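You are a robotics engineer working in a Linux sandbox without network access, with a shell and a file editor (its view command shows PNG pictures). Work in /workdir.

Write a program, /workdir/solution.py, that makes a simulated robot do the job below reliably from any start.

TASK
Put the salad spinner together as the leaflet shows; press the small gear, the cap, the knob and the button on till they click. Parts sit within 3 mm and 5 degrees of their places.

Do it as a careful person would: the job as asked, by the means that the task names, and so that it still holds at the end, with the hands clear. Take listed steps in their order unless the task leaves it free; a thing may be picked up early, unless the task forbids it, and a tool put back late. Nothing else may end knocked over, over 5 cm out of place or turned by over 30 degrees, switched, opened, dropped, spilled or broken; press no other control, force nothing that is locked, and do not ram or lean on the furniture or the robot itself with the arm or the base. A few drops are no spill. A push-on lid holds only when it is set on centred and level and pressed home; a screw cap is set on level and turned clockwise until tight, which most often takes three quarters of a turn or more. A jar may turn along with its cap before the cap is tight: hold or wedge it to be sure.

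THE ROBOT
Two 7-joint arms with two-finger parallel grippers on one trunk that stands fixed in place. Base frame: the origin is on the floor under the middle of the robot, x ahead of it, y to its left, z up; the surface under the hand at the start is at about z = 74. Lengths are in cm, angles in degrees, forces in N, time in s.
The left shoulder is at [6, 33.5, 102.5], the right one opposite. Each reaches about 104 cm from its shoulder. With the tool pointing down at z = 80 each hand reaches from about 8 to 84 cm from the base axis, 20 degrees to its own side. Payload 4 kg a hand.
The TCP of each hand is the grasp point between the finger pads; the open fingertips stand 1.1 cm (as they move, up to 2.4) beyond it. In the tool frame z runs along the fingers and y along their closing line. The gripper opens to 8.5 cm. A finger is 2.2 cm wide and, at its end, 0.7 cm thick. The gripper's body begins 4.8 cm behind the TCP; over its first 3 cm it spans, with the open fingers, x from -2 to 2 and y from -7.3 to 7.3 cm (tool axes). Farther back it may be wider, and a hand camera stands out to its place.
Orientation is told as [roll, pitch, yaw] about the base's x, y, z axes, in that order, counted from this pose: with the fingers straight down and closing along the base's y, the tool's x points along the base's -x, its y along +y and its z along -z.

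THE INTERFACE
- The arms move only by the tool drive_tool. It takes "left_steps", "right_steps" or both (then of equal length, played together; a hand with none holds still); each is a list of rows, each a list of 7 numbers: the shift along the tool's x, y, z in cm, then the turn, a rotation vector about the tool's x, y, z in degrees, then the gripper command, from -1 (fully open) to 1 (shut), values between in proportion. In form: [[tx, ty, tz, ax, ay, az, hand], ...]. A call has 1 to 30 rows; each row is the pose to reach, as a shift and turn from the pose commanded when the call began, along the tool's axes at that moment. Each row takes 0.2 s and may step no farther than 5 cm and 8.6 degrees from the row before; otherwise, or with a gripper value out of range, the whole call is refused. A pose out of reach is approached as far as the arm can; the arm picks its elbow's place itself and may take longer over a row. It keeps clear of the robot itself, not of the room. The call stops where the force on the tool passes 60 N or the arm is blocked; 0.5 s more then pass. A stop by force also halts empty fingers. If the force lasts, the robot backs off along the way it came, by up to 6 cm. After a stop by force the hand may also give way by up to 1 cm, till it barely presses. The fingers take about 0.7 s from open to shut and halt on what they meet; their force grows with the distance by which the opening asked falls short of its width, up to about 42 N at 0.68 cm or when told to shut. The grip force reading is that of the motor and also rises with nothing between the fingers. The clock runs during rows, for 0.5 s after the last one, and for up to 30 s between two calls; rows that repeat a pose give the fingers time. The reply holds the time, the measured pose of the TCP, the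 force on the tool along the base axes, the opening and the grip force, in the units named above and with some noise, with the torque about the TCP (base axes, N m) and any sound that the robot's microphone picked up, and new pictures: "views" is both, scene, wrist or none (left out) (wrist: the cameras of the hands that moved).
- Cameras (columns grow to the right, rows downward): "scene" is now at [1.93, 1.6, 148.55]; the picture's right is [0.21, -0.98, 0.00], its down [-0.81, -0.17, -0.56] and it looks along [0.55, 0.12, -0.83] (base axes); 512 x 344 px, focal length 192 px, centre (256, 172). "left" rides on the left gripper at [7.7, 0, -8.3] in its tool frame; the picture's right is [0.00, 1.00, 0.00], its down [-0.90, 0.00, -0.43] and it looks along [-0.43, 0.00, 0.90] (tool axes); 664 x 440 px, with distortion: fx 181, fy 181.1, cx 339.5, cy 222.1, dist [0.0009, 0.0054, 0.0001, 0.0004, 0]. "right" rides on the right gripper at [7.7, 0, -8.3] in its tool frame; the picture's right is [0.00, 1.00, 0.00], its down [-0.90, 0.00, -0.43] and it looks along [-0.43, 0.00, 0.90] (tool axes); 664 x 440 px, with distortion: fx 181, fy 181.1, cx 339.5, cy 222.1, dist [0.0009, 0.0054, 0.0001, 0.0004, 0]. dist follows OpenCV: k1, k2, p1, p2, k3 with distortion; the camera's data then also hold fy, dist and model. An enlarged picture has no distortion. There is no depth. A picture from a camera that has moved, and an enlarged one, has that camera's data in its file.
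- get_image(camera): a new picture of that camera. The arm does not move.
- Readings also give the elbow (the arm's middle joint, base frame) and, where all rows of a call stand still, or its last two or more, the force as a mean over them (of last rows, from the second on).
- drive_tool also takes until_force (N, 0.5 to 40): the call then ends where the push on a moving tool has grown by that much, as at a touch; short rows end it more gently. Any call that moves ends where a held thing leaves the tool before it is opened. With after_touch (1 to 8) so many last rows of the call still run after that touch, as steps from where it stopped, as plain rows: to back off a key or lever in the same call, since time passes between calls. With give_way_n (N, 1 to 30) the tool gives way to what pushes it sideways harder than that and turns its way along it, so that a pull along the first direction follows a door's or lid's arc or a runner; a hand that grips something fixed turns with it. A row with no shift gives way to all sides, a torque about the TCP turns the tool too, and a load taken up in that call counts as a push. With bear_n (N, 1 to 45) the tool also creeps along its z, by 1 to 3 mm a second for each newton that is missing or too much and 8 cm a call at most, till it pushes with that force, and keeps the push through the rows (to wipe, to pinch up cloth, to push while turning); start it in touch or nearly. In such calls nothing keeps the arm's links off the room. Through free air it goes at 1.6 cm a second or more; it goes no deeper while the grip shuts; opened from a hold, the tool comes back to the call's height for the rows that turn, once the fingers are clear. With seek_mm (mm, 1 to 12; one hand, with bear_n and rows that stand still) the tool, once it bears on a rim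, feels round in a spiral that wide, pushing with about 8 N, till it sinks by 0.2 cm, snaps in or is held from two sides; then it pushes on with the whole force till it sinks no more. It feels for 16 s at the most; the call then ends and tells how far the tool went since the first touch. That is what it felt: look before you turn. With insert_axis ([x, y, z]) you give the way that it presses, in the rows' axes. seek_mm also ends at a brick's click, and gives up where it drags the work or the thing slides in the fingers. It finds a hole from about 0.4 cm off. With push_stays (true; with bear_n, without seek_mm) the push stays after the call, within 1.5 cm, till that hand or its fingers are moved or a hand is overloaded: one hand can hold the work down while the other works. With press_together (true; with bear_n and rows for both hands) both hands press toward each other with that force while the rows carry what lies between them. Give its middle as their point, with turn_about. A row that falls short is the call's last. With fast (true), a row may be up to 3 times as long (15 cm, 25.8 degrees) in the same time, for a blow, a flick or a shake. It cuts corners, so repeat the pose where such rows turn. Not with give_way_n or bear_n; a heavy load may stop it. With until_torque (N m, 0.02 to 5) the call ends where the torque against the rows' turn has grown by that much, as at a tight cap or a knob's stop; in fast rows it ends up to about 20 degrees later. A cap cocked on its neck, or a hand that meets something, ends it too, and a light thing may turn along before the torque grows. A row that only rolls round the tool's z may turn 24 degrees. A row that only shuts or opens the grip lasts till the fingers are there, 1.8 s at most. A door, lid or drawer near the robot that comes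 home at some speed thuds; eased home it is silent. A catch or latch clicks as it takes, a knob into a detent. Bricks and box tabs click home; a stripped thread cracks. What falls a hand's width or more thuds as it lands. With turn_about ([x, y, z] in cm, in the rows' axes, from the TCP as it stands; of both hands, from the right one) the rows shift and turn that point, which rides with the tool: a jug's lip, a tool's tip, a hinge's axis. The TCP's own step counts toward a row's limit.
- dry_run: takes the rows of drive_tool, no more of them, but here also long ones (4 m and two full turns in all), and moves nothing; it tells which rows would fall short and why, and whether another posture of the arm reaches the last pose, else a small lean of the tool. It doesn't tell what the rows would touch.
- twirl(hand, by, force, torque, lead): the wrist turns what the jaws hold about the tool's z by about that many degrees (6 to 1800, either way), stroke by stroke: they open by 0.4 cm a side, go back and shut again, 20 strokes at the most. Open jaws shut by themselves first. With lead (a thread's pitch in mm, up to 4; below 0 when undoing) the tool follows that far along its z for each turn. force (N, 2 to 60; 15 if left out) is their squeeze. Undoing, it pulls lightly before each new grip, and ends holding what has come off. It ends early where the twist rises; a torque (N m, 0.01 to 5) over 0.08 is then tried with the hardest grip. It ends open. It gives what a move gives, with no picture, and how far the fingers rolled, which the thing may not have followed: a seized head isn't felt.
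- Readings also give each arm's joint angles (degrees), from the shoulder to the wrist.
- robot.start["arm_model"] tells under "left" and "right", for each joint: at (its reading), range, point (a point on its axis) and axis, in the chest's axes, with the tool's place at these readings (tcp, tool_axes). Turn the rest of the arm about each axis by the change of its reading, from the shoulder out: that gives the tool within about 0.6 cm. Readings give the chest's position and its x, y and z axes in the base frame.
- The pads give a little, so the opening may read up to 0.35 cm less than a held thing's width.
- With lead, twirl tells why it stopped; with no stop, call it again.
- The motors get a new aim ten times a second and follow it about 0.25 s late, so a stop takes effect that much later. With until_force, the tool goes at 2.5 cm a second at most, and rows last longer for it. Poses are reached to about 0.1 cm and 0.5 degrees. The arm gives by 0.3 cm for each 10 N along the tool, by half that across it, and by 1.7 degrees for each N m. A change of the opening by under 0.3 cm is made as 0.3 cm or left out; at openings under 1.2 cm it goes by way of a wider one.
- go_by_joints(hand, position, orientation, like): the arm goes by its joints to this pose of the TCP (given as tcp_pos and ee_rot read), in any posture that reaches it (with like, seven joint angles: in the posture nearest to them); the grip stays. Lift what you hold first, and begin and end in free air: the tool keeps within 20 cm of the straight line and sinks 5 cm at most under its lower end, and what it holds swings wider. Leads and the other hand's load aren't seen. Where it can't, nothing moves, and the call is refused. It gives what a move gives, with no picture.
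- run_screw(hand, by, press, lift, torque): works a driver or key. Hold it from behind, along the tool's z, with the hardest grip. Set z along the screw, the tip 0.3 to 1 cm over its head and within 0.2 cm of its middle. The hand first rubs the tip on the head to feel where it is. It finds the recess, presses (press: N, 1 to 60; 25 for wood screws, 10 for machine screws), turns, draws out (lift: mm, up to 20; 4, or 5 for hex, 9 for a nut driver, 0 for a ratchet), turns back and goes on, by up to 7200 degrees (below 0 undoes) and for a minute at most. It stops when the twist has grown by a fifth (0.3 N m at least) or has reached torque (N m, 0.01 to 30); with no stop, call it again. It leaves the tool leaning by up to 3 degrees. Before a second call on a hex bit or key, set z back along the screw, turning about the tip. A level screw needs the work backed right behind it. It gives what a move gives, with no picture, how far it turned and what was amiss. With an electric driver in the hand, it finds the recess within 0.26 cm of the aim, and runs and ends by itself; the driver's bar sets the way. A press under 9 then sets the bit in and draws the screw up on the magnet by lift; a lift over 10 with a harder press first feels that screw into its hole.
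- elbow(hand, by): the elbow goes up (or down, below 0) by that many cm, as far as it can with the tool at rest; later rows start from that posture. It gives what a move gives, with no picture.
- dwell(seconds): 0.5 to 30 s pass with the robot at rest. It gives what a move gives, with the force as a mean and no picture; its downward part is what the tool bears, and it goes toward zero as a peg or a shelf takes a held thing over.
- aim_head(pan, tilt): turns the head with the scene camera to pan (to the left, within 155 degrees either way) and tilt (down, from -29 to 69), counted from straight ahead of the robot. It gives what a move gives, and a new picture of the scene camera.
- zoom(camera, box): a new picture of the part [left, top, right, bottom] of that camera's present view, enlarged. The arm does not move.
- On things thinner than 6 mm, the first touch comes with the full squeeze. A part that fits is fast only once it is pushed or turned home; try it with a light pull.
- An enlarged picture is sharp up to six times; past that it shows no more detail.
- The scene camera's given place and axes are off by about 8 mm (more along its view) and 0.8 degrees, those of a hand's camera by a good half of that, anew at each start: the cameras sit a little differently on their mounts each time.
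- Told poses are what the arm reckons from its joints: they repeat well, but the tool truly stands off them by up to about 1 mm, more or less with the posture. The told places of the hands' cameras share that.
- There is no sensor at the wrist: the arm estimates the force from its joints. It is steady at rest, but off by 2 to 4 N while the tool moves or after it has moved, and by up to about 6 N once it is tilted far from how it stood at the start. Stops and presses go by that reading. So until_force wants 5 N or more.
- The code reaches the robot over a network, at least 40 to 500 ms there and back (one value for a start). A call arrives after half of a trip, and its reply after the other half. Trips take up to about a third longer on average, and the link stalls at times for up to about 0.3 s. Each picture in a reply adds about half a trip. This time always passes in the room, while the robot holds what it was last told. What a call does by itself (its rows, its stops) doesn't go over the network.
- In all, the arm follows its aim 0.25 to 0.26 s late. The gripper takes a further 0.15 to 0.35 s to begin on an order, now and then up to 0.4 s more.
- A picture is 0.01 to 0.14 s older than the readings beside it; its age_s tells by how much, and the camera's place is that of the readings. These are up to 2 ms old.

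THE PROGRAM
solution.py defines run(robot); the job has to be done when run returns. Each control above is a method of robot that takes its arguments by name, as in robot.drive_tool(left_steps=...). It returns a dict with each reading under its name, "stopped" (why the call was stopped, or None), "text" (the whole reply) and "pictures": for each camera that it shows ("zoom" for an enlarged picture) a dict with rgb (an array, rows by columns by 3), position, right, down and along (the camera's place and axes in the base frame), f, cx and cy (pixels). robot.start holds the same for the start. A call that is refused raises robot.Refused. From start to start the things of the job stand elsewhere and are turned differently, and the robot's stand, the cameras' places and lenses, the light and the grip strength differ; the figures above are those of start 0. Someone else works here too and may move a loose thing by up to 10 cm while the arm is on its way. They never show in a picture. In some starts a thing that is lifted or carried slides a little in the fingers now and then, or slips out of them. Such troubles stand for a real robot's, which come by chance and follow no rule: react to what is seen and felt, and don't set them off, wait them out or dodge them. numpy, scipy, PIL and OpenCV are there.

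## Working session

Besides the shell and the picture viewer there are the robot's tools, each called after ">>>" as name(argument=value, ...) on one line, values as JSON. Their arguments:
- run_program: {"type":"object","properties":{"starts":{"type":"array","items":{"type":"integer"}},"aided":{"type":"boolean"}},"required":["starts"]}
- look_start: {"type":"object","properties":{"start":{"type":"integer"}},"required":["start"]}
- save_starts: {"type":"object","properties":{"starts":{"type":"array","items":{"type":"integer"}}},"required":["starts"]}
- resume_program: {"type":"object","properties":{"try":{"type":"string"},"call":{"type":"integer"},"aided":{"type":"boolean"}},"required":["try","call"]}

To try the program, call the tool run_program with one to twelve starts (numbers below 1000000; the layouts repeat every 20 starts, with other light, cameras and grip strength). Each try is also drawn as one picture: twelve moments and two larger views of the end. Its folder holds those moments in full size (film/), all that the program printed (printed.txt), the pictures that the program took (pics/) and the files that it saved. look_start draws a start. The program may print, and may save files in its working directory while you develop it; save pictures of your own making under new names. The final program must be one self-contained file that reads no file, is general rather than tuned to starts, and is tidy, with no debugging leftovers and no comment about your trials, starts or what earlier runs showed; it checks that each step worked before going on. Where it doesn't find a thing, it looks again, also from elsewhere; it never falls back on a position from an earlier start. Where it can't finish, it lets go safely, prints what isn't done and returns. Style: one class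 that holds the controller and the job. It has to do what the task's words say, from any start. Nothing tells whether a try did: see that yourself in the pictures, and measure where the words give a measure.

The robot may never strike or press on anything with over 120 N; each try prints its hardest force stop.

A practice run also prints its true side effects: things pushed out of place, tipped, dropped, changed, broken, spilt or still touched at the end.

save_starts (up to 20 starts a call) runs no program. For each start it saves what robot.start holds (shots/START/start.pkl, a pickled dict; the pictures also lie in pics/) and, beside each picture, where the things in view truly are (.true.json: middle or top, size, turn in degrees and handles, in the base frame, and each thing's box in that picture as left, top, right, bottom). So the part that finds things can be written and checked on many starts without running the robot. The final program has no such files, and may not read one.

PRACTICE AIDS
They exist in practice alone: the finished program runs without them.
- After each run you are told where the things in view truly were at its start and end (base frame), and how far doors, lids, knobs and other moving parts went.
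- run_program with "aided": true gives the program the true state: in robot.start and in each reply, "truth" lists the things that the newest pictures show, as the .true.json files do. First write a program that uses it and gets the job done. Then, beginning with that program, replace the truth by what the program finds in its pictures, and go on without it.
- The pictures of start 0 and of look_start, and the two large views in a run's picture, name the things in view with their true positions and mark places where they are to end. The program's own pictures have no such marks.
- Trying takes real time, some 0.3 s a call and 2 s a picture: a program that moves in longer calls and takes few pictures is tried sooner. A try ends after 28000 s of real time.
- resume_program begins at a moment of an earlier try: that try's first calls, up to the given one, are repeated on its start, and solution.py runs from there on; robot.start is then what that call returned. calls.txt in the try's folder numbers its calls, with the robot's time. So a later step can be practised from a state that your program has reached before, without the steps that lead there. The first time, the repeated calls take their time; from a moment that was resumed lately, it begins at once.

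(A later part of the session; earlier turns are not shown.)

```bash
cd /workdir; wc -l src/*.py; cat src/a_head.py src/b_shapes.py
```

```text
   38 src/a_head.py
  110 src/b_shapes.py
  216 src/c_geom.py
  255 src/d_fit.py
  246 src/e_find.py
  200 src/m_motion.py
  247 src/n_seeing.py
  331 src/p_job.py
    4 src/z_run.py
 1647 total
"""Assemble the salad spinner: basket, cover, lid, two gears, cap, knob and button.

Every part is modelled as a few solids of revolution.  A part is first found by its colour or its
rings, then measured by fitting the model's edges to enlarged pictures of the hand cameras.
Lengths are in cm, forces in N.  A tool pose is [x, y, z, roll, pitch, yaw] with angles in degrees.
"""
import functools
import itertools
from collections import Counter, namedtuple
from types import SimpleNamespace

import cv2
import numpy as np
from scipy.spatial.transform import Rotation

Frame = namedtuple("Frame", "R p")
Grasp = namedtuple("Grasp", "tool pitch width opening hold")

# ---------------------------------------------------------------------------------------- robot
TABLE = 74.0
BOARD_THICKNESS = 0.7
UP = np.array([0.0, 0.0, 1.0])
TOOL_DOWN = np.diag([-1.0, 1.0, -1.0])
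SHOULDER = {"left": np.array([6.0, 33.5]), "right": np.array([6.0, -33.5])}
SIDE = {"left": 1.0, "right": -1.0}
SHOULDER_HEIGHT = 102.5
UPPER_ARM, FOREARM, WRIST_TO_TCP = 42.0, 31.4, 31.0
WRIST_RANGE = (26.5, 71.3)
REST_POSE = {hand: np.array([43, 59 * side, 104, 0, 0, 125 * side]) for hand, side in SIDE.items()}
REST_JOINTS = [-60, 25, -39, 82, 15, 79, 76]
FULL_OPENING = 8.5
PAD_HALF_WIDTH = 1.1
PAD_LENGTH = 3.8
MAX_ZOOM = 6.0
MAP_BORDER = 110
MAP_SCALE = 4
MAP_GRID = np.dstack(np.meshgrid(np.arange(10, 110, 1 / MAP_SCALE), np.arange(-70, 75, 1 / MAP_SCALE)))

# ---------------------------------------------------------------------------------------- parts
BLANK, ROUND, SHARP = range(3)


def lathe(*profile, at=0.0, clear=False):
    """A solid of revolution about the vertical through (at, 0).

    The profile lists (radius, height) with the material on its left.  A ROUND corner shows only
    as an outline, a BLANK one gives no usable edge.  A clear solid hides nothing.
    """
    kinds = np.array([(*corner, SHARP)[2] if corner[0] else BLANK for corner in profile])
    return SimpleNamespace(corners=np.array([corner[:2] for corner in profile], float), kinds=kinds,
                           at=np.array([at, 0.0, 0.0]), clear=clear)


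POST_X, SOCKET_X, PIN_X = 5.0, -5.5, 2.65
SHAPES = {
    "bowl": [
        lathe((1.8, 0.4, BLANK), (1.8, 0.9), (0.45, 0.9), (0.45, 1.98), (0.15, 2.28), (0, 2.28)),
        lathe((5.8, 0), (6.8, 0, BLANK), (6.8, 0.45), (9.2, 10.6), (8.9, 10.6), clear=True)],
    "basket": [
        lathe((0, 0), (6.0, 0), (7.78, 8.0), (7.46, 8.0), (5.8, 0.6, BLANK), (1.1, 0.6, BLANK),
              (1.1, 7.56), (0.5, 7.56), (0.5, 11.2), (0.3, 11.4), (0, 11.4))],
    "cover": [
        lathe((0.57, 0, BLANK), (7.9, 0, BLANK), (7.9, 0.25), (1.5, 0.25), (1.5, 1.4), (0.57, 1.4),
              (0.57, 0, BLANK))],
    "lid": [
        lathe((0.6, 0.8, BLANK), (8.8, 0.8, BLANK), (9.6, 0.8), (9.6, 2.3), (9.25, 2.3),
              (9.25, 1.1), (0.6, 1.1), (0.6, 0.8, BLANK)),
        lathe((0.6, 1.1), (0.6, 3.75), (0.45, 3.9), (0, 3.9), at=POST_X),
        lathe((1.4, 1.1), (1.4, 1.8), (1.04, 1.8), (1.04, 1.1), (0, 1.1), at=SOCKET_X)],
    "large gear": [
        lathe((0.65, 0, BLANK), (3.8, 0, BLANK), (3.8, 0.8, BLANK), (1.35, 0.8), (1.35, 1.8),
              (0.65, 1.8), (0.65, 0, BLANK)),
        lathe((0.4, 0.8), (0.4, 2.15), (0.25, 2.3), (0, 2.3), at=PIN_X)],
    "small gear": [
        lathe((0, 1.3), (0.565, 1.3, BLANK), (0.565, 0), (1.15, 0, BLANK), (1.15, 0.8, BLANK),
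              (0.95, 0.8), (0.95, 1.94, ROUND), (0.89, 2.04), (0, 2.1))],
    "cap": [
        lathe((0, 1.0), (0.645, 1.0, BLANK), (0.645, 0.1), (0.745, 0), (1.1, 0),
              (1.1, 1.3, ROUND), (1.04, 1.44), (0, 1.5))],
    "knob": [
        lathe((0, 1.5), (0.445, 1.5, BLANK), (0.445, 0.1), (0.545, 0), (1.05, 0),
              (1.05, 3.18, ROUND), (0.985, 3.34), (0, 3.4))],
    "button": [
        lathe((0, 0), (0.9, 0), (1.0, 0.1), (1.0, 1.95, ROUND), (0.93, 2.11, ROUND),
              (0.84, 2.18, ROUND), (0, 2.2))],
}

# A part shows as a patch of its colour with this radius at this height.
Part = namedtuple("Part", "colour patch patch_height radius height")
PARTS = {
    "bowl": Part("white", 1.5, 0.9, 9.2, 10.6),
    "basket": Part("grey", 8.3, 4.8, 7.8, 11.4),
    "cover": Part("yellow", 7.0, 0.3, 7.9, 1.4),
    "lid": Part("green", 8.5, 1.7, 9.6, 3.9),
    "small gear": Part("white", 1.0, 1.9, 1.3, 2.1),
    "large gear": Part("white", 3.3, 1.5, 3.9, 2.3),
    "cap": Part("black", 1.1, 1.2, 1.1, 1.5),
    "knob": Part("green", 1.3, 1.4, 1.05, 3.4),
    "button": Part("red", 1.1, 1.4, 1.0, 2.2),
}

SURVEY_ORDER = ("lid", "cover", "basket", "bowl", "knob", "button", "cap", "large gear", "small gear")

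# The upright cylinder of each part that the pads take; the fingertips stay above its low end.
Band = namedtuple("Band", "x radius low high")
BANDS = {
    "basket": Band(0, 0.5, 8.4, 11.2),
    "cover": Band(0, 1.5, 0.42, 1.4),
    "lid": Band(POST_X, 0.6, 1.35, 3.75),
    "small gear": Band(0, 0.95, 0.95, 1.95),
    "large gear": Band(0, 1.35, 0.95, 1.8),
    "cap": Band(0, 1.1, 0.25, 1.35),
    "knob": Band(0, 1.05, 0.8, 3.2),
    "button": Band(0, 1.0, 0.88, 2.0),
}
TEETH = {"small gear": Band(0, 1.28, 0.0, 0.8)}

# The leaflet's steps: the part below, the seat on it and how deep the two go into each other.
Step = namedtuple("Step", "base seat depth clicks")
STEPS = {
    "basket": Step("bowl", (0, 0, 1.0), 1.3, False),
    "cover": Step("basket", (0, 0, 8.05), 3.35, False),
    "lid": Step("cover", (0, 0, 0.75), 1.8, False),
    "small gear": Step("basket", (0, 0, 9.92), 1.48, True),
    "large gear": Step("lid", (POST_X, 0, 1.1), 2.8, False),
    "cap": Step("large gear", (0, 0, 1.8), 1.0, True),
    "knob": Step("large gear", (PIN_X, 0, 0.8), 1.5, True),
    "button": Step("lid", (SOCKET_X, 0, 1.1), 0.7, True),
}
CRANK_ANGLE = -60.0
PRESS_LIMIT = 52.0
MOST_ATTEMPTS = 14


def surface_points(shape, spacing):
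    points = []
    for solid in shape:
        for a, b in zip(solid.corners[:-1], solid.corners[1:]):
            for radius, height in np.linspace(a, b, int(np.linalg.norm(b - a) / spacing) + 2):
                angle = np.linspace(0, 2 * np.pi, int(2 * np.pi * radius / spacing) + 2)[1:]
                points.append(solid.at + np.column_stack(
                    [radius * np.cos(angle), radius * np.sin(angle), np.full(len(angle), height)]))
    return np.vstack(points)


SURFACES = {name: surface_points(SHAPES[name], 0.6 if part.radius > 5 else 0.25)
            for name, part in PARTS.items()}
```

```bash
cd /workdir; cat src/c_geom.py src/d_fit.py
```

```text
# ------------------------------------------------------------------------------------- geometry
def unit(v):
    return np.asarray(v, float) / np.linalg.norm(v)


def wrap(angle):
    return (angle + 180.0) % 360.0 - 180.0


def heading(degrees):
    return np.array([np.cos(np.radians(degrees)), np.sin(np.radians(degrees)), 0.0])


def azimuth(v):
    return np.degrees(np.arctan2(v[1], v[0]))


def angle_between(a, b):
    return np.degrees(np.arccos(np.clip(np.dot(unit(a), unit(b)), -1.0, 1.0)))


def turn(rotvec):
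    return cv2.Rodrigues(np.asarray(rotvec, float))[0]


def turn_z(degrees):
    return turn(UP * np.radians(degrees))


def turn_onto(a, b):
    """The smallest rotation that takes direction a to direction b."""
    axis = np.cross(a, b)
    if np.linalg.norm(axis) < 1e-9:
        axis = np.cross(a, [0.6, 0.8, 0.0])
    return turn(unit(axis) * np.radians(angle_between(a, b)))


def upright(x, y, z, yaw=0.0):
    return Frame(turn_z(yaw), np.array([x, y, z], float))


def compose(a, b):
    return Frame(a.R @ b.R, a.p + a.R @ b.p)


def inverse(a):
    return Frame(a.R.T, -a.R.T @ a.p)


def place(frame, points):
    return np.asarray(points, float) @ frame.R.T + frame.p


def local(frame, points):
    return (np.asarray(points, float) - frame.p) @ frame.R


def tilt_of(frame):
    return angle_between(frame.R[:, 2], UP)


def moved(frame, shift):
    return Frame(frame.R, frame.p + shift)


def middle_of(name, frame):
    return place(frame, [0, 0, PARTS[name].height / 2])


def frame_about(name, middle, axis):
    return Frame(turn_onto(UP, axis), middle - unit(axis) * PARTS[name].height / 2)


def lowest_point(name, frame):
    return place(frame, SURFACES[name])[:, 2].min()


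def is_small(name):
    return PARTS[name].radius < 2


def tool_frame(pose):
    R = Rotation.from_euler("xyz", pose[3:], degrees=True).as_matrix() @ TOOL_DOWN
    return Frame(R, np.array(pose[:3], float))


def tip_depth(opening):
    """How far the fingertips stand beyond the TCP."""
    return np.sqrt(5.71 ** 2 - (opening / 2 - 0.5) ** 2) - 3.21


def hand_boxes(opening):
    """The hand as boxes [low corner, high corner] in the tool frame; the pads come first."""
    y, z = opening / 2, tip_depth(opening)
    layers = [(PAD_HALF_WIDTH, y, y + 0.72, z - PAD_LENGTH, z),
              (1.0, y, y + 1.35, z - 4.3, z - 0.6),
              (1.5, y, y + 3.3, z - 6.5, z - 4.2),
              (1.9, y, min(y + 5.5, 7.5), -9.5, z - 6.5)]
    boxes = []
    for half, inner, outer, back, front in layers:
        boxes += [[(-half, inner, back), (half, outer, front)],
                  [(-half, -outer, back), (half, -inner, front)]]
    boxes += [[(-2.0, -4.2, -10.0), (2.0, 4.2, -4.8)],
              [(-3.8, -3.8, -16.0), (3.8, 3.8, -10.0)],
              [(6.2, -1.4, -11.6), (9.8, 1.4, -8.2)],
              [(3.0, -4.8, -17.5), (8.0, 4.8, -13.7)],
              [(-4.7, -4.7, -35.0), (4.7, 4.7, -16.0)]]
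    return np.array(boxes, float)


def hand_corners(opening):
    """The corners of the hand's boxes, eight to a box."""
    boxes = hand_boxes(opening)
    return np.stack([boxes[:, [i, j, k], [0, 1, 2]] for i, j, k in np.ndindex(2, 2, 2)], axis=1)


def hand_gap(tool, opening, points, enough=4.0):
    """The distance from the hand to the nearest of the points."""
    boxes, q = hand_boxes(opening), local(tool, points)
    q = q[np.all((q > boxes.min(axis=(0, 1)) - enough) & (q < boxes.max(axis=(0, 1)) + enough), axis=1)]
    outside = np.maximum(np.maximum(boxes[:, 0] - q[:, None], q[:, None] - boxes[:, 1]), 0)
    return float(np.sqrt((outside ** 2).sum(axis=2).min(initial=enough ** 2)))


def part_gap(name, frame, points):
    """The distance from the cylinder round a part to the nearest of the points."""
    x, y, z = local(frame, points).T
    radial = np.maximum(np.hypot(x, y) - PARTS[name].radius, 0)
    axial = np.maximum(np.maximum(-z, z - PARTS[name].height), 0)
    return float(np.hypot(radial, axial).min())


def wrist_of(hand, tool):
    """The wrist's place as seen from the shoulder."""
    return tool.p - WRIST_TO_TCP * tool.R[:, 2] - [*SHOULDER[hand], SHOULDER_HEIGHT]


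def twist_of(hand, tool):
    """How far the tool is turned outward from the wrist's stop, where the camera faces the shoulder."""
    yaw = azimuth(tool.R[:, 1]) - 90
    return 150 + wrap(SIDE[hand] * (yaw - azimuth(wrist_of(hand, tool))) - 150)


def reaches(hand, tool):
    """Whether the arm can hold the tool there with its elbow up, clear of the other arm."""
    wrist = wrist_of(hand, tool)
    span, along = np.linalg.norm(wrist), unit(wrist)
    column = place(tool, [(0, 0, 0), (0, 0, -WRIST_TO_TCP)])[:, :2] - SHOULDER[hand] * [1, -1]
    if (not WRIST_RANGE[0] < span < WRIST_RANGE[1] or np.hypot(*wrist[:2]) < 24
            or np.linalg.norm(column, axis=1).min() < 19):
        return False
    share = (UPPER_ARM ** 2 - FOREARM ** 2 + span ** 2) / (2 * span)
    elbow = share * along + np.sqrt(UPPER_ARM ** 2 - share ** 2) * unit(UP - along[2] * along)
    return angle_between(wrist - elbow, tool.R[:, 2]) < 106 and 20 < twist_of(hand, tool) < 290


def pose_of(hand, tool):
    """The tool frame as a pose, with its yaw in the turn that the wrist can reach there."""
    roll, pitch, yaw = Rotation.from_matrix(tool.R @ TOOL_DOWN).as_euler("xyz", degrees=True)
    about = azimuth(wrist_of(hand, tool)) + SIDE[hand] * twist_of(hand, tool)
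    return np.array([*tool.p, roll, pitch, about + wrap(yaw - about)])


def raised(hand, pose, height):
    """The pose at another height, drawn toward the shoulder if the arm is too short for it."""
    pose = np.array([*pose[:2], height, *pose[3:]])
    wrist = wrist_of(hand, tool_frame(pose))
    longest = np.sqrt(max(WRIST_RANGE[1] ** 2 - wrist[2] ** 2, 0))
    pose[:2] -= unit(wrist[:2]) * max(np.linalg.norm(wrist[:2]) - longest, 0)
    return pose


def between(poses, step, degrees):
    """Poses along the straight lines through the given ones, without the first."""
    path = []
    for a, b in zip(poses[:-1], poses[1:]):
        count = max(np.linalg.norm((b - a)[:3]) / step, np.abs((b - a)[3:]).sum() / degrees)
        path += list(np.linspace(a, b, int(count) + 2)[1:])
    return path


def end_grasps(name, R, play):
    """Grasps of a lying part by its two ends, deepest first, with the tool's axes R in its frame."""
    length = PARTS[name].height
    for overshoot, offset in itertools.product((0.6, 0.45, 0.3, 0.1), (0, 0.35, -0.35, 0.7, -0.7)):
        point = UP * length / 2 + R @ [offset, 0, overshoot - tip_depth(length)]
        yield Grasp(Frame(R, point), 90, length, length + 2 * play, 0.5 + overshoot - abs(offset) / 3)


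def side_grasps(name, pitch, spin, play):
    """Grasps of the part, deepest first: the tool in its frame, and the length of each pad's hold.

    The fingers lean from the part's axis by pitch, close across the heading spin and come with
    some play on each side.  Beyond a pitch of 90 degrees they come from the part's base, and stay
    clear of the table when it is laid down.
    """
    band = TEETH.get(name, BANDS[name]) if abs(pitch) > 90 else BANDS[name]
    R = tool_frame([0, 0, 0, 0, pitch, spin]).R
    rise, run = PAD_HALF_WIDTH * np.abs([np.sin(np.radians(pitch)), np.cos(np.radians(pitch))])
    outward = np.sign(pitch) * -heading(spin)
    free_end = band.low if name in TEETH else 0.15
    if abs(pitch) < 40:
        heights, beyond = np.arange(band.low + rise, band.high, 0.15), [0.0]
    elif abs(pitch) <= 90:
        heights, beyond = np.arange(free_end, band.high, 0.15) + rise, np.arange(0.7, 0, -0.15)
    else:
        heights = np.arange(PARTS[name].height - 0.2, 0, -0.15) - rise
        beyond = min(0.7, band.radius - 0.25 - run) - np.array([0, 0.15, 0.3])
    axis = np.array([(band.x, 0, z) for z in np.arange(min(band.low, free_end), band.high, 0.05)])
    for height, overshoot in itertools.product(heights, beyond):
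        tips = Frame(R, np.array([band.x, 0, height]) + overshoot * outward)
        x, _, z = local(tips, axis).T
        hold = 0.05 * np.count_nonzero((np.abs(x) < PAD_HALF_WIDTH - 0.1) & (z < -0.05))
        if hold > 0.45:
            tool = moved(tips, -R[:, 2] * tip_depth(2 * band.radius))
            yield Grasp(tool, pitch, 2 * band.radius, 2 * (band.radius + play), min(hold, 1.5))
# ------------------------------------------------------------------------- fitting model edges
def aimed(view, mount):
    """The view with its told place and axes corrected by the mount's error."""
    return SimpleNamespace(**{**vars(view), "eye": view.told_eye + view.told_axes.T @ mount[3:],
                              "axes": turn(mount[:3]) @ view.told_axes})


def project(view, points):
    q = (np.asarray(points, float) - view.eye) @ view.axes.T
    return q[..., :2] / np.maximum(q[..., 2:], 1e-3) * view.f + view.centre


def ray(view, pixel):
    return unit(np.append((np.asarray(pixel) - view.centre) / view.f, 1.0) @ view.axes)


def in_picture(view, pixels, margin=4):
    return np.all((pixels > margin) & (pixels < view.size - 1 - margin), axis=-1)


def behind_solids(points, eye, shape):
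    """Which points the shape hides from the eye, all in the shape's frame."""
    hidden = np.zeros(len(points), bool)
    dx, dy, dz = (eye - points).T[:, :, None]
    for solid in shape:
        if solid.clear:
            continue
        x, y, z = (points - solid.at).T[:, :, None]
        (r0, z0), (r1, z1) = solid.corners[:-1].T, solid.corners[1:].T
        with np.errstate(all="ignore"):
            t = (z0 - z) / dz
            r = np.hypot(x + t * dx, y + t * dy)
            hit = (z0 == z1) & (t > 0) & (t < 1) & ((r - r0) * (r - r1) < 0)
            slope = (r1 - r0) / (z1 - z0)
            radius, growth = r0 + slope * (z - z0), slope * dz
            a, b = dx * dx + dy * dy - growth ** 2, x * dx + y * dy - radius * growth
            root = np.sqrt(b * b - a * (x * x + y * y - radius ** 2))
            for t in ((-b - root) / a, (-b + root) / a):
                hit |= (t > 0) & (t < 1) & ((z + t * dz - z0) * (z + t * dz - z1) < 0)
        hidden |= hit.any(axis=1)
    return hidden


def behind_hand(view, points, margin=0.04):
    """Which points the camera's own gripper hides."""
    if view.tool is None:
        return np.zeros(len(points), bool)
    boxes = hand_boxes(view.opening)[:-3]
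    eye = local(view.tool, view.eye)
    way = (local(view.tool, points) - eye)[:, None, :]
    with np.errstate(all="ignore"):
        low, high = (boxes[:, 0] - margin - eye) / way, (boxes[:, 1] + margin - eye) / way
    enter, leave = np.minimum(low, high).max(axis=2), np.maximum(low, high).min(axis=2)
    return np.any((enter < leave) & (leave > 0) & (enter < 1), axis=1)


def model_edges(shape, eye, spacing):
    """Points and tangents along the rings and outlines that the shape shows to the eye."""
    points, tangents, normals = [], [], []

    def add(solid, radius, height, angle, tangent, normal):
        c, s = np.cos(angle), np.sin(angle)
        points.append(np.column_stack([radius * c, radius * s, height + 0 * c]) + solid.at)
        tangents.append(np.column_stack([tangent[0] * c - tangent[1] * s,
                                         tangent[0] * s + tangent[1] * c, tangent[2] + 0 * c]))
        normals.append(np.column_stack([normal[0] * c, normal[0] * s, normal[1] + 0 * c]))

    for solid in shape:
        steps = np.diff(solid.corners, axis=0)
        lengths = np.linalg.norm(steps, axis=1)
        outward = steps[:, ::-1] * [1, -1] / lengths[:, None]
        e = eye - solid.at
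        for i in np.flatnonzero(solid.kinds):
            radius, height = solid.corners[i]
            count = int(np.clip(2 * np.pi * radius / spacing, 14, 140))
            angle = (np.arange(count) + 0.5) * 2 * np.pi / count
            before, after = outward[i - 1] if i else [0, 0.5], outward[min(i, len(steps) - 1)]
            if solid.kinds[i] == ROUND:
                way = np.column_stack([e[0] * np.cos(angle) + e[1] * np.sin(angle) - radius,
                                       np.full(count, e[2] - height)])
                angle = angle[(way @ before) * (way @ after) < 0]
            add(solid, radius, height, angle, (0, 1, 0), unit(before + after))
        for i in np.flatnonzero((solid.kinds[1:] != BLANK) & (outward[:, 0] > 0.2)):
            cosine = ((outward[i] @ solid.corners[i] - outward[i, 1] * e[2])
                      / (outward[i, 0] * np.hypot(e[0], e[1]) + 1e-9))
            count = int(min(lengths[i] * np.hypot(e[0], e[1]) / np.linalg.norm(e) / spacing, 40))
            if abs(cosine) < 1 and count:
                line = solid.corners[i] + np.outer((np.arange(count) + 0.5) / count, steps[i])
                for sign in (-1, 1):
                    angle = np.full(count, np.arctan2(e[1], e[0]) + sign * np.arccos(cosine))
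                    add(solid, *line.T, angle, (steps[i, 0], 0, steps[i, 1]), outward[i])
    points, tangents, normals = np.vstack(points), np.vstack(tangents), np.vstack(normals)
    seen = ~behind_solids(points + 0.012 * normals, eye, shape)
    return points[seen], tangents[seen]


def in_sight(view, points, others):
    """Which points the view shows, with other shapes standing about."""
    seen = in_picture(view, project(view, points)) & ~behind_hand(view, points)
    for shape, frame in others:
        seen &= ~behind_solids(local(frame, points), local(frame, view.eye), shape)
    return seen


def expected_edges(view, shape, frame, others=(), spacing=7):
    """Where the shape's edges should show: points in its frame, pixels and normals."""
    eye = local(frame, view.eye)
    points, tangents = model_edges(shape, eye, spacing * np.linalg.norm(eye) / view.f)
    world = place(frame, points)
    pixels = project(view, world)
    along = project(view, world + 0.01 * tangents @ frame.R.T) - pixels
    normals = along[:, ::-1] * [1, -1] / (np.linalg.norm(along, axis=1)[:, None] + 1e-12)
    seen = in_sight(view, world, others)
    return points[seen], pixels[seen], normals[seen]


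def nearest_edges(view, pixels, normals, window):
    """Offset along each normal to the likeliest edge in the picture, and its weight."""
    if not len(pixels):
        return np.zeros(0), np.zeros(0)
    steps = np.arange(-int(window) - 2, int(window) + 3)
    across = normals[:, ::-1] * [-1, 1]
    profile = 0.0
    for side in (-2, 0, 2):
        line = (pixels + side * across)[:, None, :] + steps[:, None] * normals[:, None, :]
        profile = profile + cv2.remap(view.image, line.astype(np.float32), None, cv2.INTER_LINEAR,
                                      borderMode=cv2.BORDER_REPLICATE) / 3
    slope = np.linalg.norm(profile[:, 2:] - profile[:, :-2], axis=2) / 2
    a, b, c = slope[:, :-2], slope[:, 1:-1], slope[:, 2:]
    peak = (b > a) & (b >= c)
    offsets = steps[2:-2] + np.where(peak, 0.5 * (a - c) / np.minimum(a - 2 * b + c, -1e-6), 0)
    weights = np.where(peak, b ** 3 / (b ** 3 + view.faint ** 3), 0)
    best = np.argmax(weights * np.exp(-0.5 * (offsets / (0.6 * window)) ** 2), axis=1)
    rows = np.arange(len(best))
    return offsets[rows, best], weights[rows, best]


def edge_maps(view):
    """How much each pixel looks like an edge, for eight directions of the edge's normal."""
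    if not view.maps:
        gx, gy = (cv2.Sobel(view.image, cv2.CV_32F, *order) / 8 for order in ((1, 0), (0, 1)))
        for k in range(8):
            c, s = float(np.cos(k * np.pi / 8)), float(np.sin(k * np.pi / 8))
            power, cross = ((gx * c + gy * s) ** 2).sum(axis=2), ((gy * c - gx * s) ** 2).sum(axis=2)
            edge = cv2.GaussianBlur(power / (power + 4 * cross + 3 * view.faint ** 2), (0, 0), 1.3)
            view.maps.append(np.pad(edge - cv2.GaussianBlur(edge, (0, 0), 5), MAP_BORDER))
    return view.maps


def shift_scores(view, pixels, normals, reach):
    """For each shift in the picture, how well the expected edges then lie on real ones."""
    maps = edge_maps(view)
    directions = np.round(np.arctan2(normals[:, 1], normals[:, 0]) * 8 / np.pi).astype(int) % 8
    size = 2 * reach + 1
    total = np.zeros((size, size), np.float32)
    for (u, v), k in zip(np.round(pixels).astype(int) + MAP_BORDER - reach, directions):
        total += maps[k][v:v + size, u:u + size]
    return total


def slide_and_scale(view, pixels, normals, leeway):
    """The expected edges, laid best on real ones; leeway is the doubt as a share of the range."""
    if not len(pixels):
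        return pixels
    reach = min(int(leeway * view.f) + 1, MAP_BORDER - 20)
    offsets = pixels - pixels.mean(axis=0)
    radius = np.linalg.norm(offsets, axis=1).max() + 1e-6
    steps = min(int(0.7 * leeway * radius / 2 + 0.5), 6)
    best, found = -np.inf, pixels
    for growth in np.arange(-steps, steps + 1) * 2 / radius:
        scores = shift_scores(view, pixels + growth * offsets, normals, reach)
        if scores.max() > best:
            v, u = np.unravel_index(np.argmax(scores), scores.shape)
            best, found = scores.max(), pixels + growth * offsets + [u - reach, v - reach]
    return found


def fit_shape(views, shape, guess, spread, search=0.0, others=(), mount=None, windows=(5, 4, 3, 3, 2)):
    """Fit the shape's frame to the edges in the views.

    spread gives how far the guess may be off: along x, y, z in cm, in tilt and in spin in degrees.
    search (cm) first slides the model over each picture.  With mount, the camera's mounting error
    is fitted too.  Each view may be off by the small error of the arm's own reckoning.
    The result's support is the share of the expected edges that the worst view confirms.
    """
    pivot = np.array([0.0, 0.0, np.mean([s.corners[:, 1].mean() for s in shape])])
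    start = place(guess, pivot)
    mount_spread = [1e-7] * 6 if mount is None else [0.012] * 3 + [0.6] * 3
    prior = np.concatenate([spread[:3], np.radians([spread[3], spread[3], spread[4]]), mount_spread,
                            [0.03 if len(views) > 1 else 1e-5] * (3 * len(views))])
    state = np.zeros(len(prior))

    def unpack():
        R = guess.R @ turn([state[3], state[4], 0]) @ turn([0, 0, state[5]])
        cameras = [aimed(v, v.mount if mount is None else mount + state[6:12]) for v in views]
        for k, camera in enumerate(cameras):
            camera.eye = camera.eye + state[12 + 3 * k:15 + 3 * k]
        return Frame(R, start + state[:3] - R @ pivot), cameras

    for window in ([0, 0] if search else []) + list(windows):
        frame, cameras = unpack()
        matches = []
        for camera in cameras:
            points, pixels, normals = expected_edges(camera, shape, frame, others)
            if window:
                offsets, weights = nearest_edges(camera, pixels, normals, window)
                found = pixels + offsets[:, None] * normals
            else:
                leeway = search / np.linalg.norm(start - camera.eye)
                found = slide_and_scale(camera, pixels, normals, leeway)
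                weights = np.ones(len(pixels))
            matches.append((points, found, normals, weights * 60 / max(len(points), 60)))
        for _ in range(3):
            frame, cameras = unpack()
            normal_matrix, gradient = np.diag(prior ** -2.0), state / prior ** 2
            for k, (camera, (points, found, normals, weights)) in enumerate(zip(cameras, matches)):
                world = place(frame, points)
                q = (world - camera.eye) @ camera.axes.T
                error = ((project(camera, world) - found) * normals).sum(axis=1)
                g = np.column_stack([normals, -(normals * q[:, :2]).sum(axis=1) / q[:, 2]])
                g *= camera.f / q[:, 2:]
                G = g @ camera.axes
                J = np.zeros((len(points), len(state)))
                J[:, :3], J[:, 12 + 3 * k:15 + 3 * k] = G, -G
                moment = np.cross(world - start - state[:3], G)
                J[:, 3:6] = moment @ np.column_stack([guess.R[:, :2], frame.R[:, 2]])
                J[:, 6:9], J[:, 9:12] = np.cross(q, g), -G @ camera.told_axes.T
                w = weights / (1 + (3 * error / (window or 60)) ** 2) / (1 if window else 25)
                normal_matrix += J.T @ (J * w[:, None])
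                gradient += J.T @ (w * error)
            state -= np.linalg.solve(normal_matrix, gradient)
    frame, cameras = unpack()
    confirmed, counts = [], []
    for camera in cameras:
        _, pixels, normals = expected_edges(camera, shape, frame, others)
        offsets, weights = nearest_edges(camera, pixels, normals, 2.5)
        confirmed.append(float((weights * np.exp(-0.5 * (offsets / 0.9) ** 2)).sum()))
        counts.append(len(pixels))
    return SimpleNamespace(frame=frame, mount=None if mount is None else mount + state[6:12],
                           support=min(c / max(n, 12) for c, n in zip(confirmed, counts)),
                           confirmed=sum(confirmed), expected=sum(counts), cameras=cameras,
                           strain=float(np.abs(state[12:]).max()))


def make_view(picture, mount, tool=None, opening=0.0):
    """A picture made ready for measuring, with the gripper that may be in the way."""
    u, _, vt = np.linalg.svd(np.array([picture["right"], picture["down"], picture["along"]], float))
    rgb = picture["rgb"].astype(np.float32)
    image = cv2.GaussianBlur(255 * (rgb / 255) ** 0.75, (0, 0), 0.9)
    grain = float(np.median(np.linalg.norm(image[:, 2:] - image[:, :-2], axis=2))) / 2
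    view = SimpleNamespace(rgb=rgb, image=image, faint=0.8 + 1.5 * grain, maps=[], f=picture["f"],
                           centre=np.array([picture["cx"], picture["cy"]]) - 0.5, mount=mount,
                           told_eye=np.array(picture["position"], float), told_axes=u @ vt,
                           size=np.array(rgb.shape[1::-1]), tool=tool, opening=opening)
    return aimed(view, mount)
```

```bash
cd /workdir; cat src/e_find.py
```

```text
# ------------------------------------------------------------------------------ finding by colour
def wood_colour(view):
    """The table's colour in a wide view; all other colours are judged against it."""
    grid = np.array([(x, y, TABLE) for x in range(30, 80) for y in range(-55, 56)], float)
    pixels = project(view, grid)
    u, v = pixels[in_picture(view, pixels) & ~behind_hand(view, grid)].astype(int).T
    colours = view.rgb[v, u] + 4
    red, blue = np.log(colours[:, ::2] / colours[:, 1:2]).T
    wooden = (red > -0.1) & (red < 0.5) & (blue > -1.0) & (blue < -0.25)
    return np.median(colours[wooden] if wooden.sum() > 20 else colours, axis=0)


def colour_maps(rgb, wood):
    """For each colour of the scene, how much each pixel shows it, from 0 to 1."""
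    r, light, b = np.moveaxis(np.log((cv2.GaussianBlur(rgb, (0, 0), 0.8) + 4) / wood), 2, 0)
    red, blue = r - light, b - light
    grey = (np.abs(red) < 0.45) & (blue > 0.2)
    maps = {"green": (red < -0.5) & (light > -1.3),
            "red": red > 0.55,
            "yellow": (blue < -0.9) & (red > -0.35) & (light > -0.2),
            "white": grey * np.clip((light - 0.08) / 0.32, 0, 1),
            "grey": grey & (blue > 0.3) & (light > -0.35),
            "black": (grey | (light < -1.1)) * (red < 0.45) * np.clip(-2.2 * light - 0.5, 0, 1),
            "wood": (np.abs(red - 0.07) < 0.25) & (np.abs(blue + 0.24) < 0.38) & (np.abs(light + 0.1) < 0.6),
            "board": grey & (red < -0.2) & (blue > 0.36) & (np.abs(light + 0.15) < 0.42),
            "glass": (np.abs(red + 0.12) < 0.13) & (np.abs(blue - 0.25) < 0.15) & (np.abs(light) < 0.25)}
    return {name: image.astype(np.float32) for name, image in maps.items()}


def ring_mean(image, inner, outer):
    """The mean of the image over a ring about each pixel."""
    distance = np.hypot(*np.mgrid[-int(outer):int(outer) + 1, -int(outer):int(outer) + 1])
    kernel = ((distance >= inner) & (distance <= outer)).astype(np.float32)
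    return cv2.filter2D(image, -1, kernel / kernel.sum())


def patch_score(image, radius):
    """How much each pixel is the middle of a patch of this size that stands by itself."""
    return ring_mean(image, 0, radius) - ring_mean(image, 1.25 * radius + 4, 1.9 * radius + 6)


def sample(image, pixels):
    where = np.asarray(pixels, np.float32)
    values = cv2.remap(image, where.reshape(-1, where.shape[-2], 2), None, cv2.INTER_LINEAR)
    return values.reshape(where.shape[:-1] + image.shape[2:])


def plan_view(views, wood, floor=TABLE):
    """The views' colours as seen from above, laid out 1 cm over the floor; later views cover."""
    points, maps = np.dstack([MAP_GRID, np.full(MAP_GRID.shape[:2], floor + 1)]), {}
    for view in views:
        pixels = project(view, points)
        hidden = behind_hand(view, points[::4, ::4].reshape(-1, 3), 0.3).reshape(len(points) // 4, -1)
        seen = in_picture(view, pixels, 2) & ~np.kron(hidden, np.ones((4, 4), bool))
        for colour, image in colour_maps(view.rgb, wood).items():
            maps[colour] = np.where(seen, sample(image, pixels), maps.get(colour, np.float32(0)))
    return SimpleNamespace(points=points, maps=maps, eye=views[0].eye, floor=floor)


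def hull_area(pixels):
    """The part of a plan view within the convex hull of the pixels."""
    area = np.zeros(MAP_GRID.shape[:2], np.uint8)
    return cv2.fillConvexPoly(area, cv2.convexHull(np.int32(pixels)), 1) > 0


def table_area(plan):
    """The part of the plan view that the table covers."""
    spans = []
    for share in plan.maps["wood"].mean(axis=1), plan.maps["wood"].mean(axis=0):
        wooden = share > 0.45 * share.max()
        spans.append(np.logical_or.accumulate(wooden) & np.logical_or.accumulate(wooden[::-1])[::-1])
    return np.outer(*spans)


def leaflet_area(plan):
    """The part of the plan view that the standing leaflet covers."""
    paper = (plan.maps["white"] > 0.6).astype(np.uint8)
    paper = cv2.morphologyEx(paper, cv2.MORPH_CLOSE, np.ones((5, 5)))
    paper = cv2.morphologyEx(paper, cv2.MORPH_OPEN, np.ones((4, 4)))
    area = np.zeros(paper.shape, bool)
    for outline in cv2.findContours(paper, cv2.RETR_EXTERNAL, cv2.CHAIN_APPROX_SIMPLE)[0]:
        hull = cv2.convexHull(outline)
        if cv2.contourArea(hull) > 500 * MAP_SCALE ** 2 and hull[:, 0, 0].min() > 35 * MAP_SCALE:
            area |= hull_area(hull)
    return area


def leaflet_points(area):
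    """The leaflet as a wall that leans back from the near edge of its area."""
    foot = [row[covered][0] for row, covered in zip(MAP_GRID[::4], area[::4]) if covered.any()]
    return np.array([(x + 0.3 * rise, y, TABLE + 1 + rise)
                     for x, y in foot for rise in range(27)]).reshape(-1, 3)


def at_height(eye, points, height):
    """Where the lines from the eye through the points are at this height."""
    return eye + (points - eye) * (height - eye[2]) / np.minimum(points[..., 2:] - eye[2], -1)


def covered_area(plan, name, frame):
    """The part of the plan view that a part covers."""
    points = place(frame, surface_points([s for s in SHAPES[name] if not s.clear], 1.0))
    on_plan = at_height(plan.eye, points, plan.floor + 1)[:, :2]
    return hull_area((on_plan - MAP_GRID[0, 0]) * MAP_SCALE)


def sightings(plan, name, table, known, near=None, count=3):
    """Upright frames where the part may stand on the plan view's floor, the likeliest first.

    known holds the frames of parts that might be mistaken for it; near is where it is expected.
    """
    part = PARTS[name]
    radius, colour = part.patch * MAP_SCALE, plan.maps[part.colour]
    score = patch_score(colour * (1 if part.patch > 4 else np.maximum(table, 0.3)), radius)
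    if part.patch < 4:
        ground = ["glass"] if name == "bowl" else {"wood", "board", "green"} - {part.colour}
        around = np.max([plan.maps[kind] for kind in ground] + [~table], axis=0)
        share = ring_mean(around, 1.25 * radius + 4, 1.9 * radius + 10)
        score *= np.clip(1.4 * share, 0.2, 1)
    for other, frame in known.items():
        if other != name and {PARTS[other].colour, part.colour} in ({part.colour}, {"white", "grey"}):
            score *= 1 - 0.7 * covered_area(plan, other, frame)
    score *= np.maximum(table, 0.3)
    if near is not None:
        score /= 1 + (np.linalg.norm(MAP_GRID - near[:2], axis=2) / 40) ** 4
    found, least = [], max(0.4 * score.max(), 0.1)
    while len(found) < count and score.max() > least:
        v, u = np.unravel_index(np.argmax(score), score.shape)
        x, y, _ = at_height(plan.eye, plan.points[v, u], plan.floor + part.patch_height)
        found.append(upright(x, y, plan.floor))
        cv2.circle(score, (int(u), int(v)), int(radius + 2 * MAP_SCALE), 0, -1)
    return found


# -------------------------------------------------------------------------- searching for a pose
def shrunk(view, factor):
    image = cv2.resize(view.image, None, fx=1 / factor, fy=1 / factor, interpolation=cv2.INTER_AREA)
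    return SimpleNamespace(**{**vars(view), "image": image, "maps": [], "f": view.f / factor,
                              "centre": (view.centre + 0.5) / factor - 0.5,
                              "size": np.array(image.shape[1::-1])})


def cube(reach, step):
    line = np.arange(-reach, reach + step / 2, step)
    return np.stack(np.meshgrid(line, line, line), axis=-1).reshape(len(line) ** 2, -1, 3)


def colour_centre(views, wood, name, guess):
    """The point near the guess at which all the views show a patch of the part's colour."""
    offsets, scores = cube(3.6, 0.15), []
    grid = np.dstack(np.meshgrid(np.arange(-90, 91), np.arange(-90, 91))) / 10
    for view in views:
        facing = turn_onto(UP, view.eye - guess)
        colour = colour_maps(view.rgb, wood)[PARTS[name].colour]
        image = sample(colour, project(view, guess + grid @ facing[:, :2].T))
        q, distance = offsets @ facing, np.linalg.norm(view.eye - guess)
        pixels = 90 + 10 * q[..., :2] * distance / (distance - q[..., 2:])
        scores.append(sample(patch_score(image, 11 * PARTS[name].patch), pixels))
    score = (np.mean(scores, axis=0) + np.min(scores, axis=0)) * (guess[2] + offsets[..., 2] > TABLE + 0.5)
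    return guess + offsets.reshape(-1, 3)[np.argmax(score)]


def colour_share(views, wood, name, frame, others):
    """How much of the part, taken to be in this frame, shows its colour."""
    middle, shares = middle_of(name, frame), []
    points = middle + 0.85 * (place(frame, SURFACES[name][::7]) - middle)
    kinds = {"white", "grey"} if PARTS[name].colour in ("white", "grey") else {PARTS[name].colour}
    for view in views:
        maps = colour_maps(view.rgb, wood)
        u, v = project(view, points[in_sight(view, points, others)]).astype(int).T
        shares += list(np.max([maps[kind][v, u] for kind in kinds], axis=0))
    return float(np.mean(shares)) if shares else 0.0


def merit(fit):
    return fit.confirmed - 0.45 * fit.expected


def is_sound(fit, share=0.55):
    """Whether every view, and this share of all the expected edges, bears the fit out."""
    return fit.support > 0.42 and fit.confirmed > share * fit.expected


def refine(views, name, guess, others=()):
    """Fit a small part from a rough guess, first in pictures of half the size."""
    shape, spread = SHAPES[name], (0.3, 0.3, 0.3, 10, 1e-3)
    rough = fit_shape([shrunk(view, 2) for view in views], shape, guess, spread, others=others,
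                      windows=(7, 6, 5, 4, 3))
    return fit_shape(views, shape, rough.frame, spread, others=others, windows=(7, 5, 4, 3, 2))


def either_end(views, name, guess, others, lead=0.0):
    """Fit the part as guessed, or end for end if that does better by the lead."""
    turned = frame_about(name, middle_of(name, guess), -guess.R[:, 2])
    same, other = (refine(views, name, frame, others) for frame in (guess, turned))
    return other if merit(other) > merit(same) + lead * same.expected else same


def search_pose(views, name, middle, others=(), reach=1.3):
    """The best fit of a small part whose middle is about known, whichever way it lies."""
    shape, shifts = SHAPES[name], cube(reach, 0.1)
    coarse = [shrunk(view, view.f / np.linalg.norm(middle - view.eye) / 16) for view in views]
    slide = int(16 * 1.8 * reach) + 1
    offsets = [project(view, middle + shifts) - project(view, middle) + slide for view in coarse]
    trials = []
    for k in range(300):
        z = 1 - (2 * k + 1) / 300
        axis = heading(137.508 * k) * np.sqrt(1 - z * z) + z * UP
        score = 0.0
        for view, offset in zip(coarse, offsets):
            _, pixels, normals = expected_edges(view, shape, frame_about(name, middle, axis), others, 3)
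            score = score + sample(shift_scores(view, pixels, normals, slide), offset)
        trials.append((score.max(), axis, middle + shifts.reshape(-1, 3)[np.argmax(score)]))
    starts = []
    for _, axis, point in sorted(trials, key=lambda trial: -trial[0]):
        if len(starts) < 8 and all(angle_between(axis, other.R[:, 2]) > 22 for other in starts):
            starts.append(frame_about(name, point, axis))
    best = max((refine(views, name, start, others) for start in starts), key=merit)
    return either_end(views, name, best.frame, others)


def find_spin(views, name, frame, others):
    """The frame turned about its axis so that the part's posts lie on edges."""
    shape = SHAPES[name]

    def score(spin):
        spun = Frame(frame.R @ turn_z(spin), frame.p)
        edges = [expected_edges(view, shape[1:], spun, [*others, (shape[:1], frame)]) for view in views]
        return sum(shift_scores(view, pixels, normals, 4).max()
                   for view, (_, pixels, normals) in zip(views, edges))

    return Frame(frame.R @ turn_z(max(range(0, 360, 3), key=score)), frame.p)


def fit_large(views, name, guess, others=(), shift=2.0, rise=0.4, tilt=4.0, mount=None):
    """Fit a large part that stands about as guessed, however it is turned about its axis."""
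    shape, spread, search = SHAPES[name], (shift, shift, rise, tilt, 1e-3), 0.8 * shift
    if not shape[-1].at.any():
        return fit_shape(views, shape, guess, spread, search, others, mount)
    fit = fit_shape(views, shape[:1], guess, spread, search, others, mount)
    frame = find_spin(fit.cameras, name, fit.frame, others)
    starts = [Frame(frame.R @ turn_z(spin), frame.p) for spin in (0, -2.5, 2.5, -5, 5)]
    return max((fit_shape(views, shape, start, (*spread[:4], 3), 0, others, fit.mount)
                for start in starts), key=merit)
```

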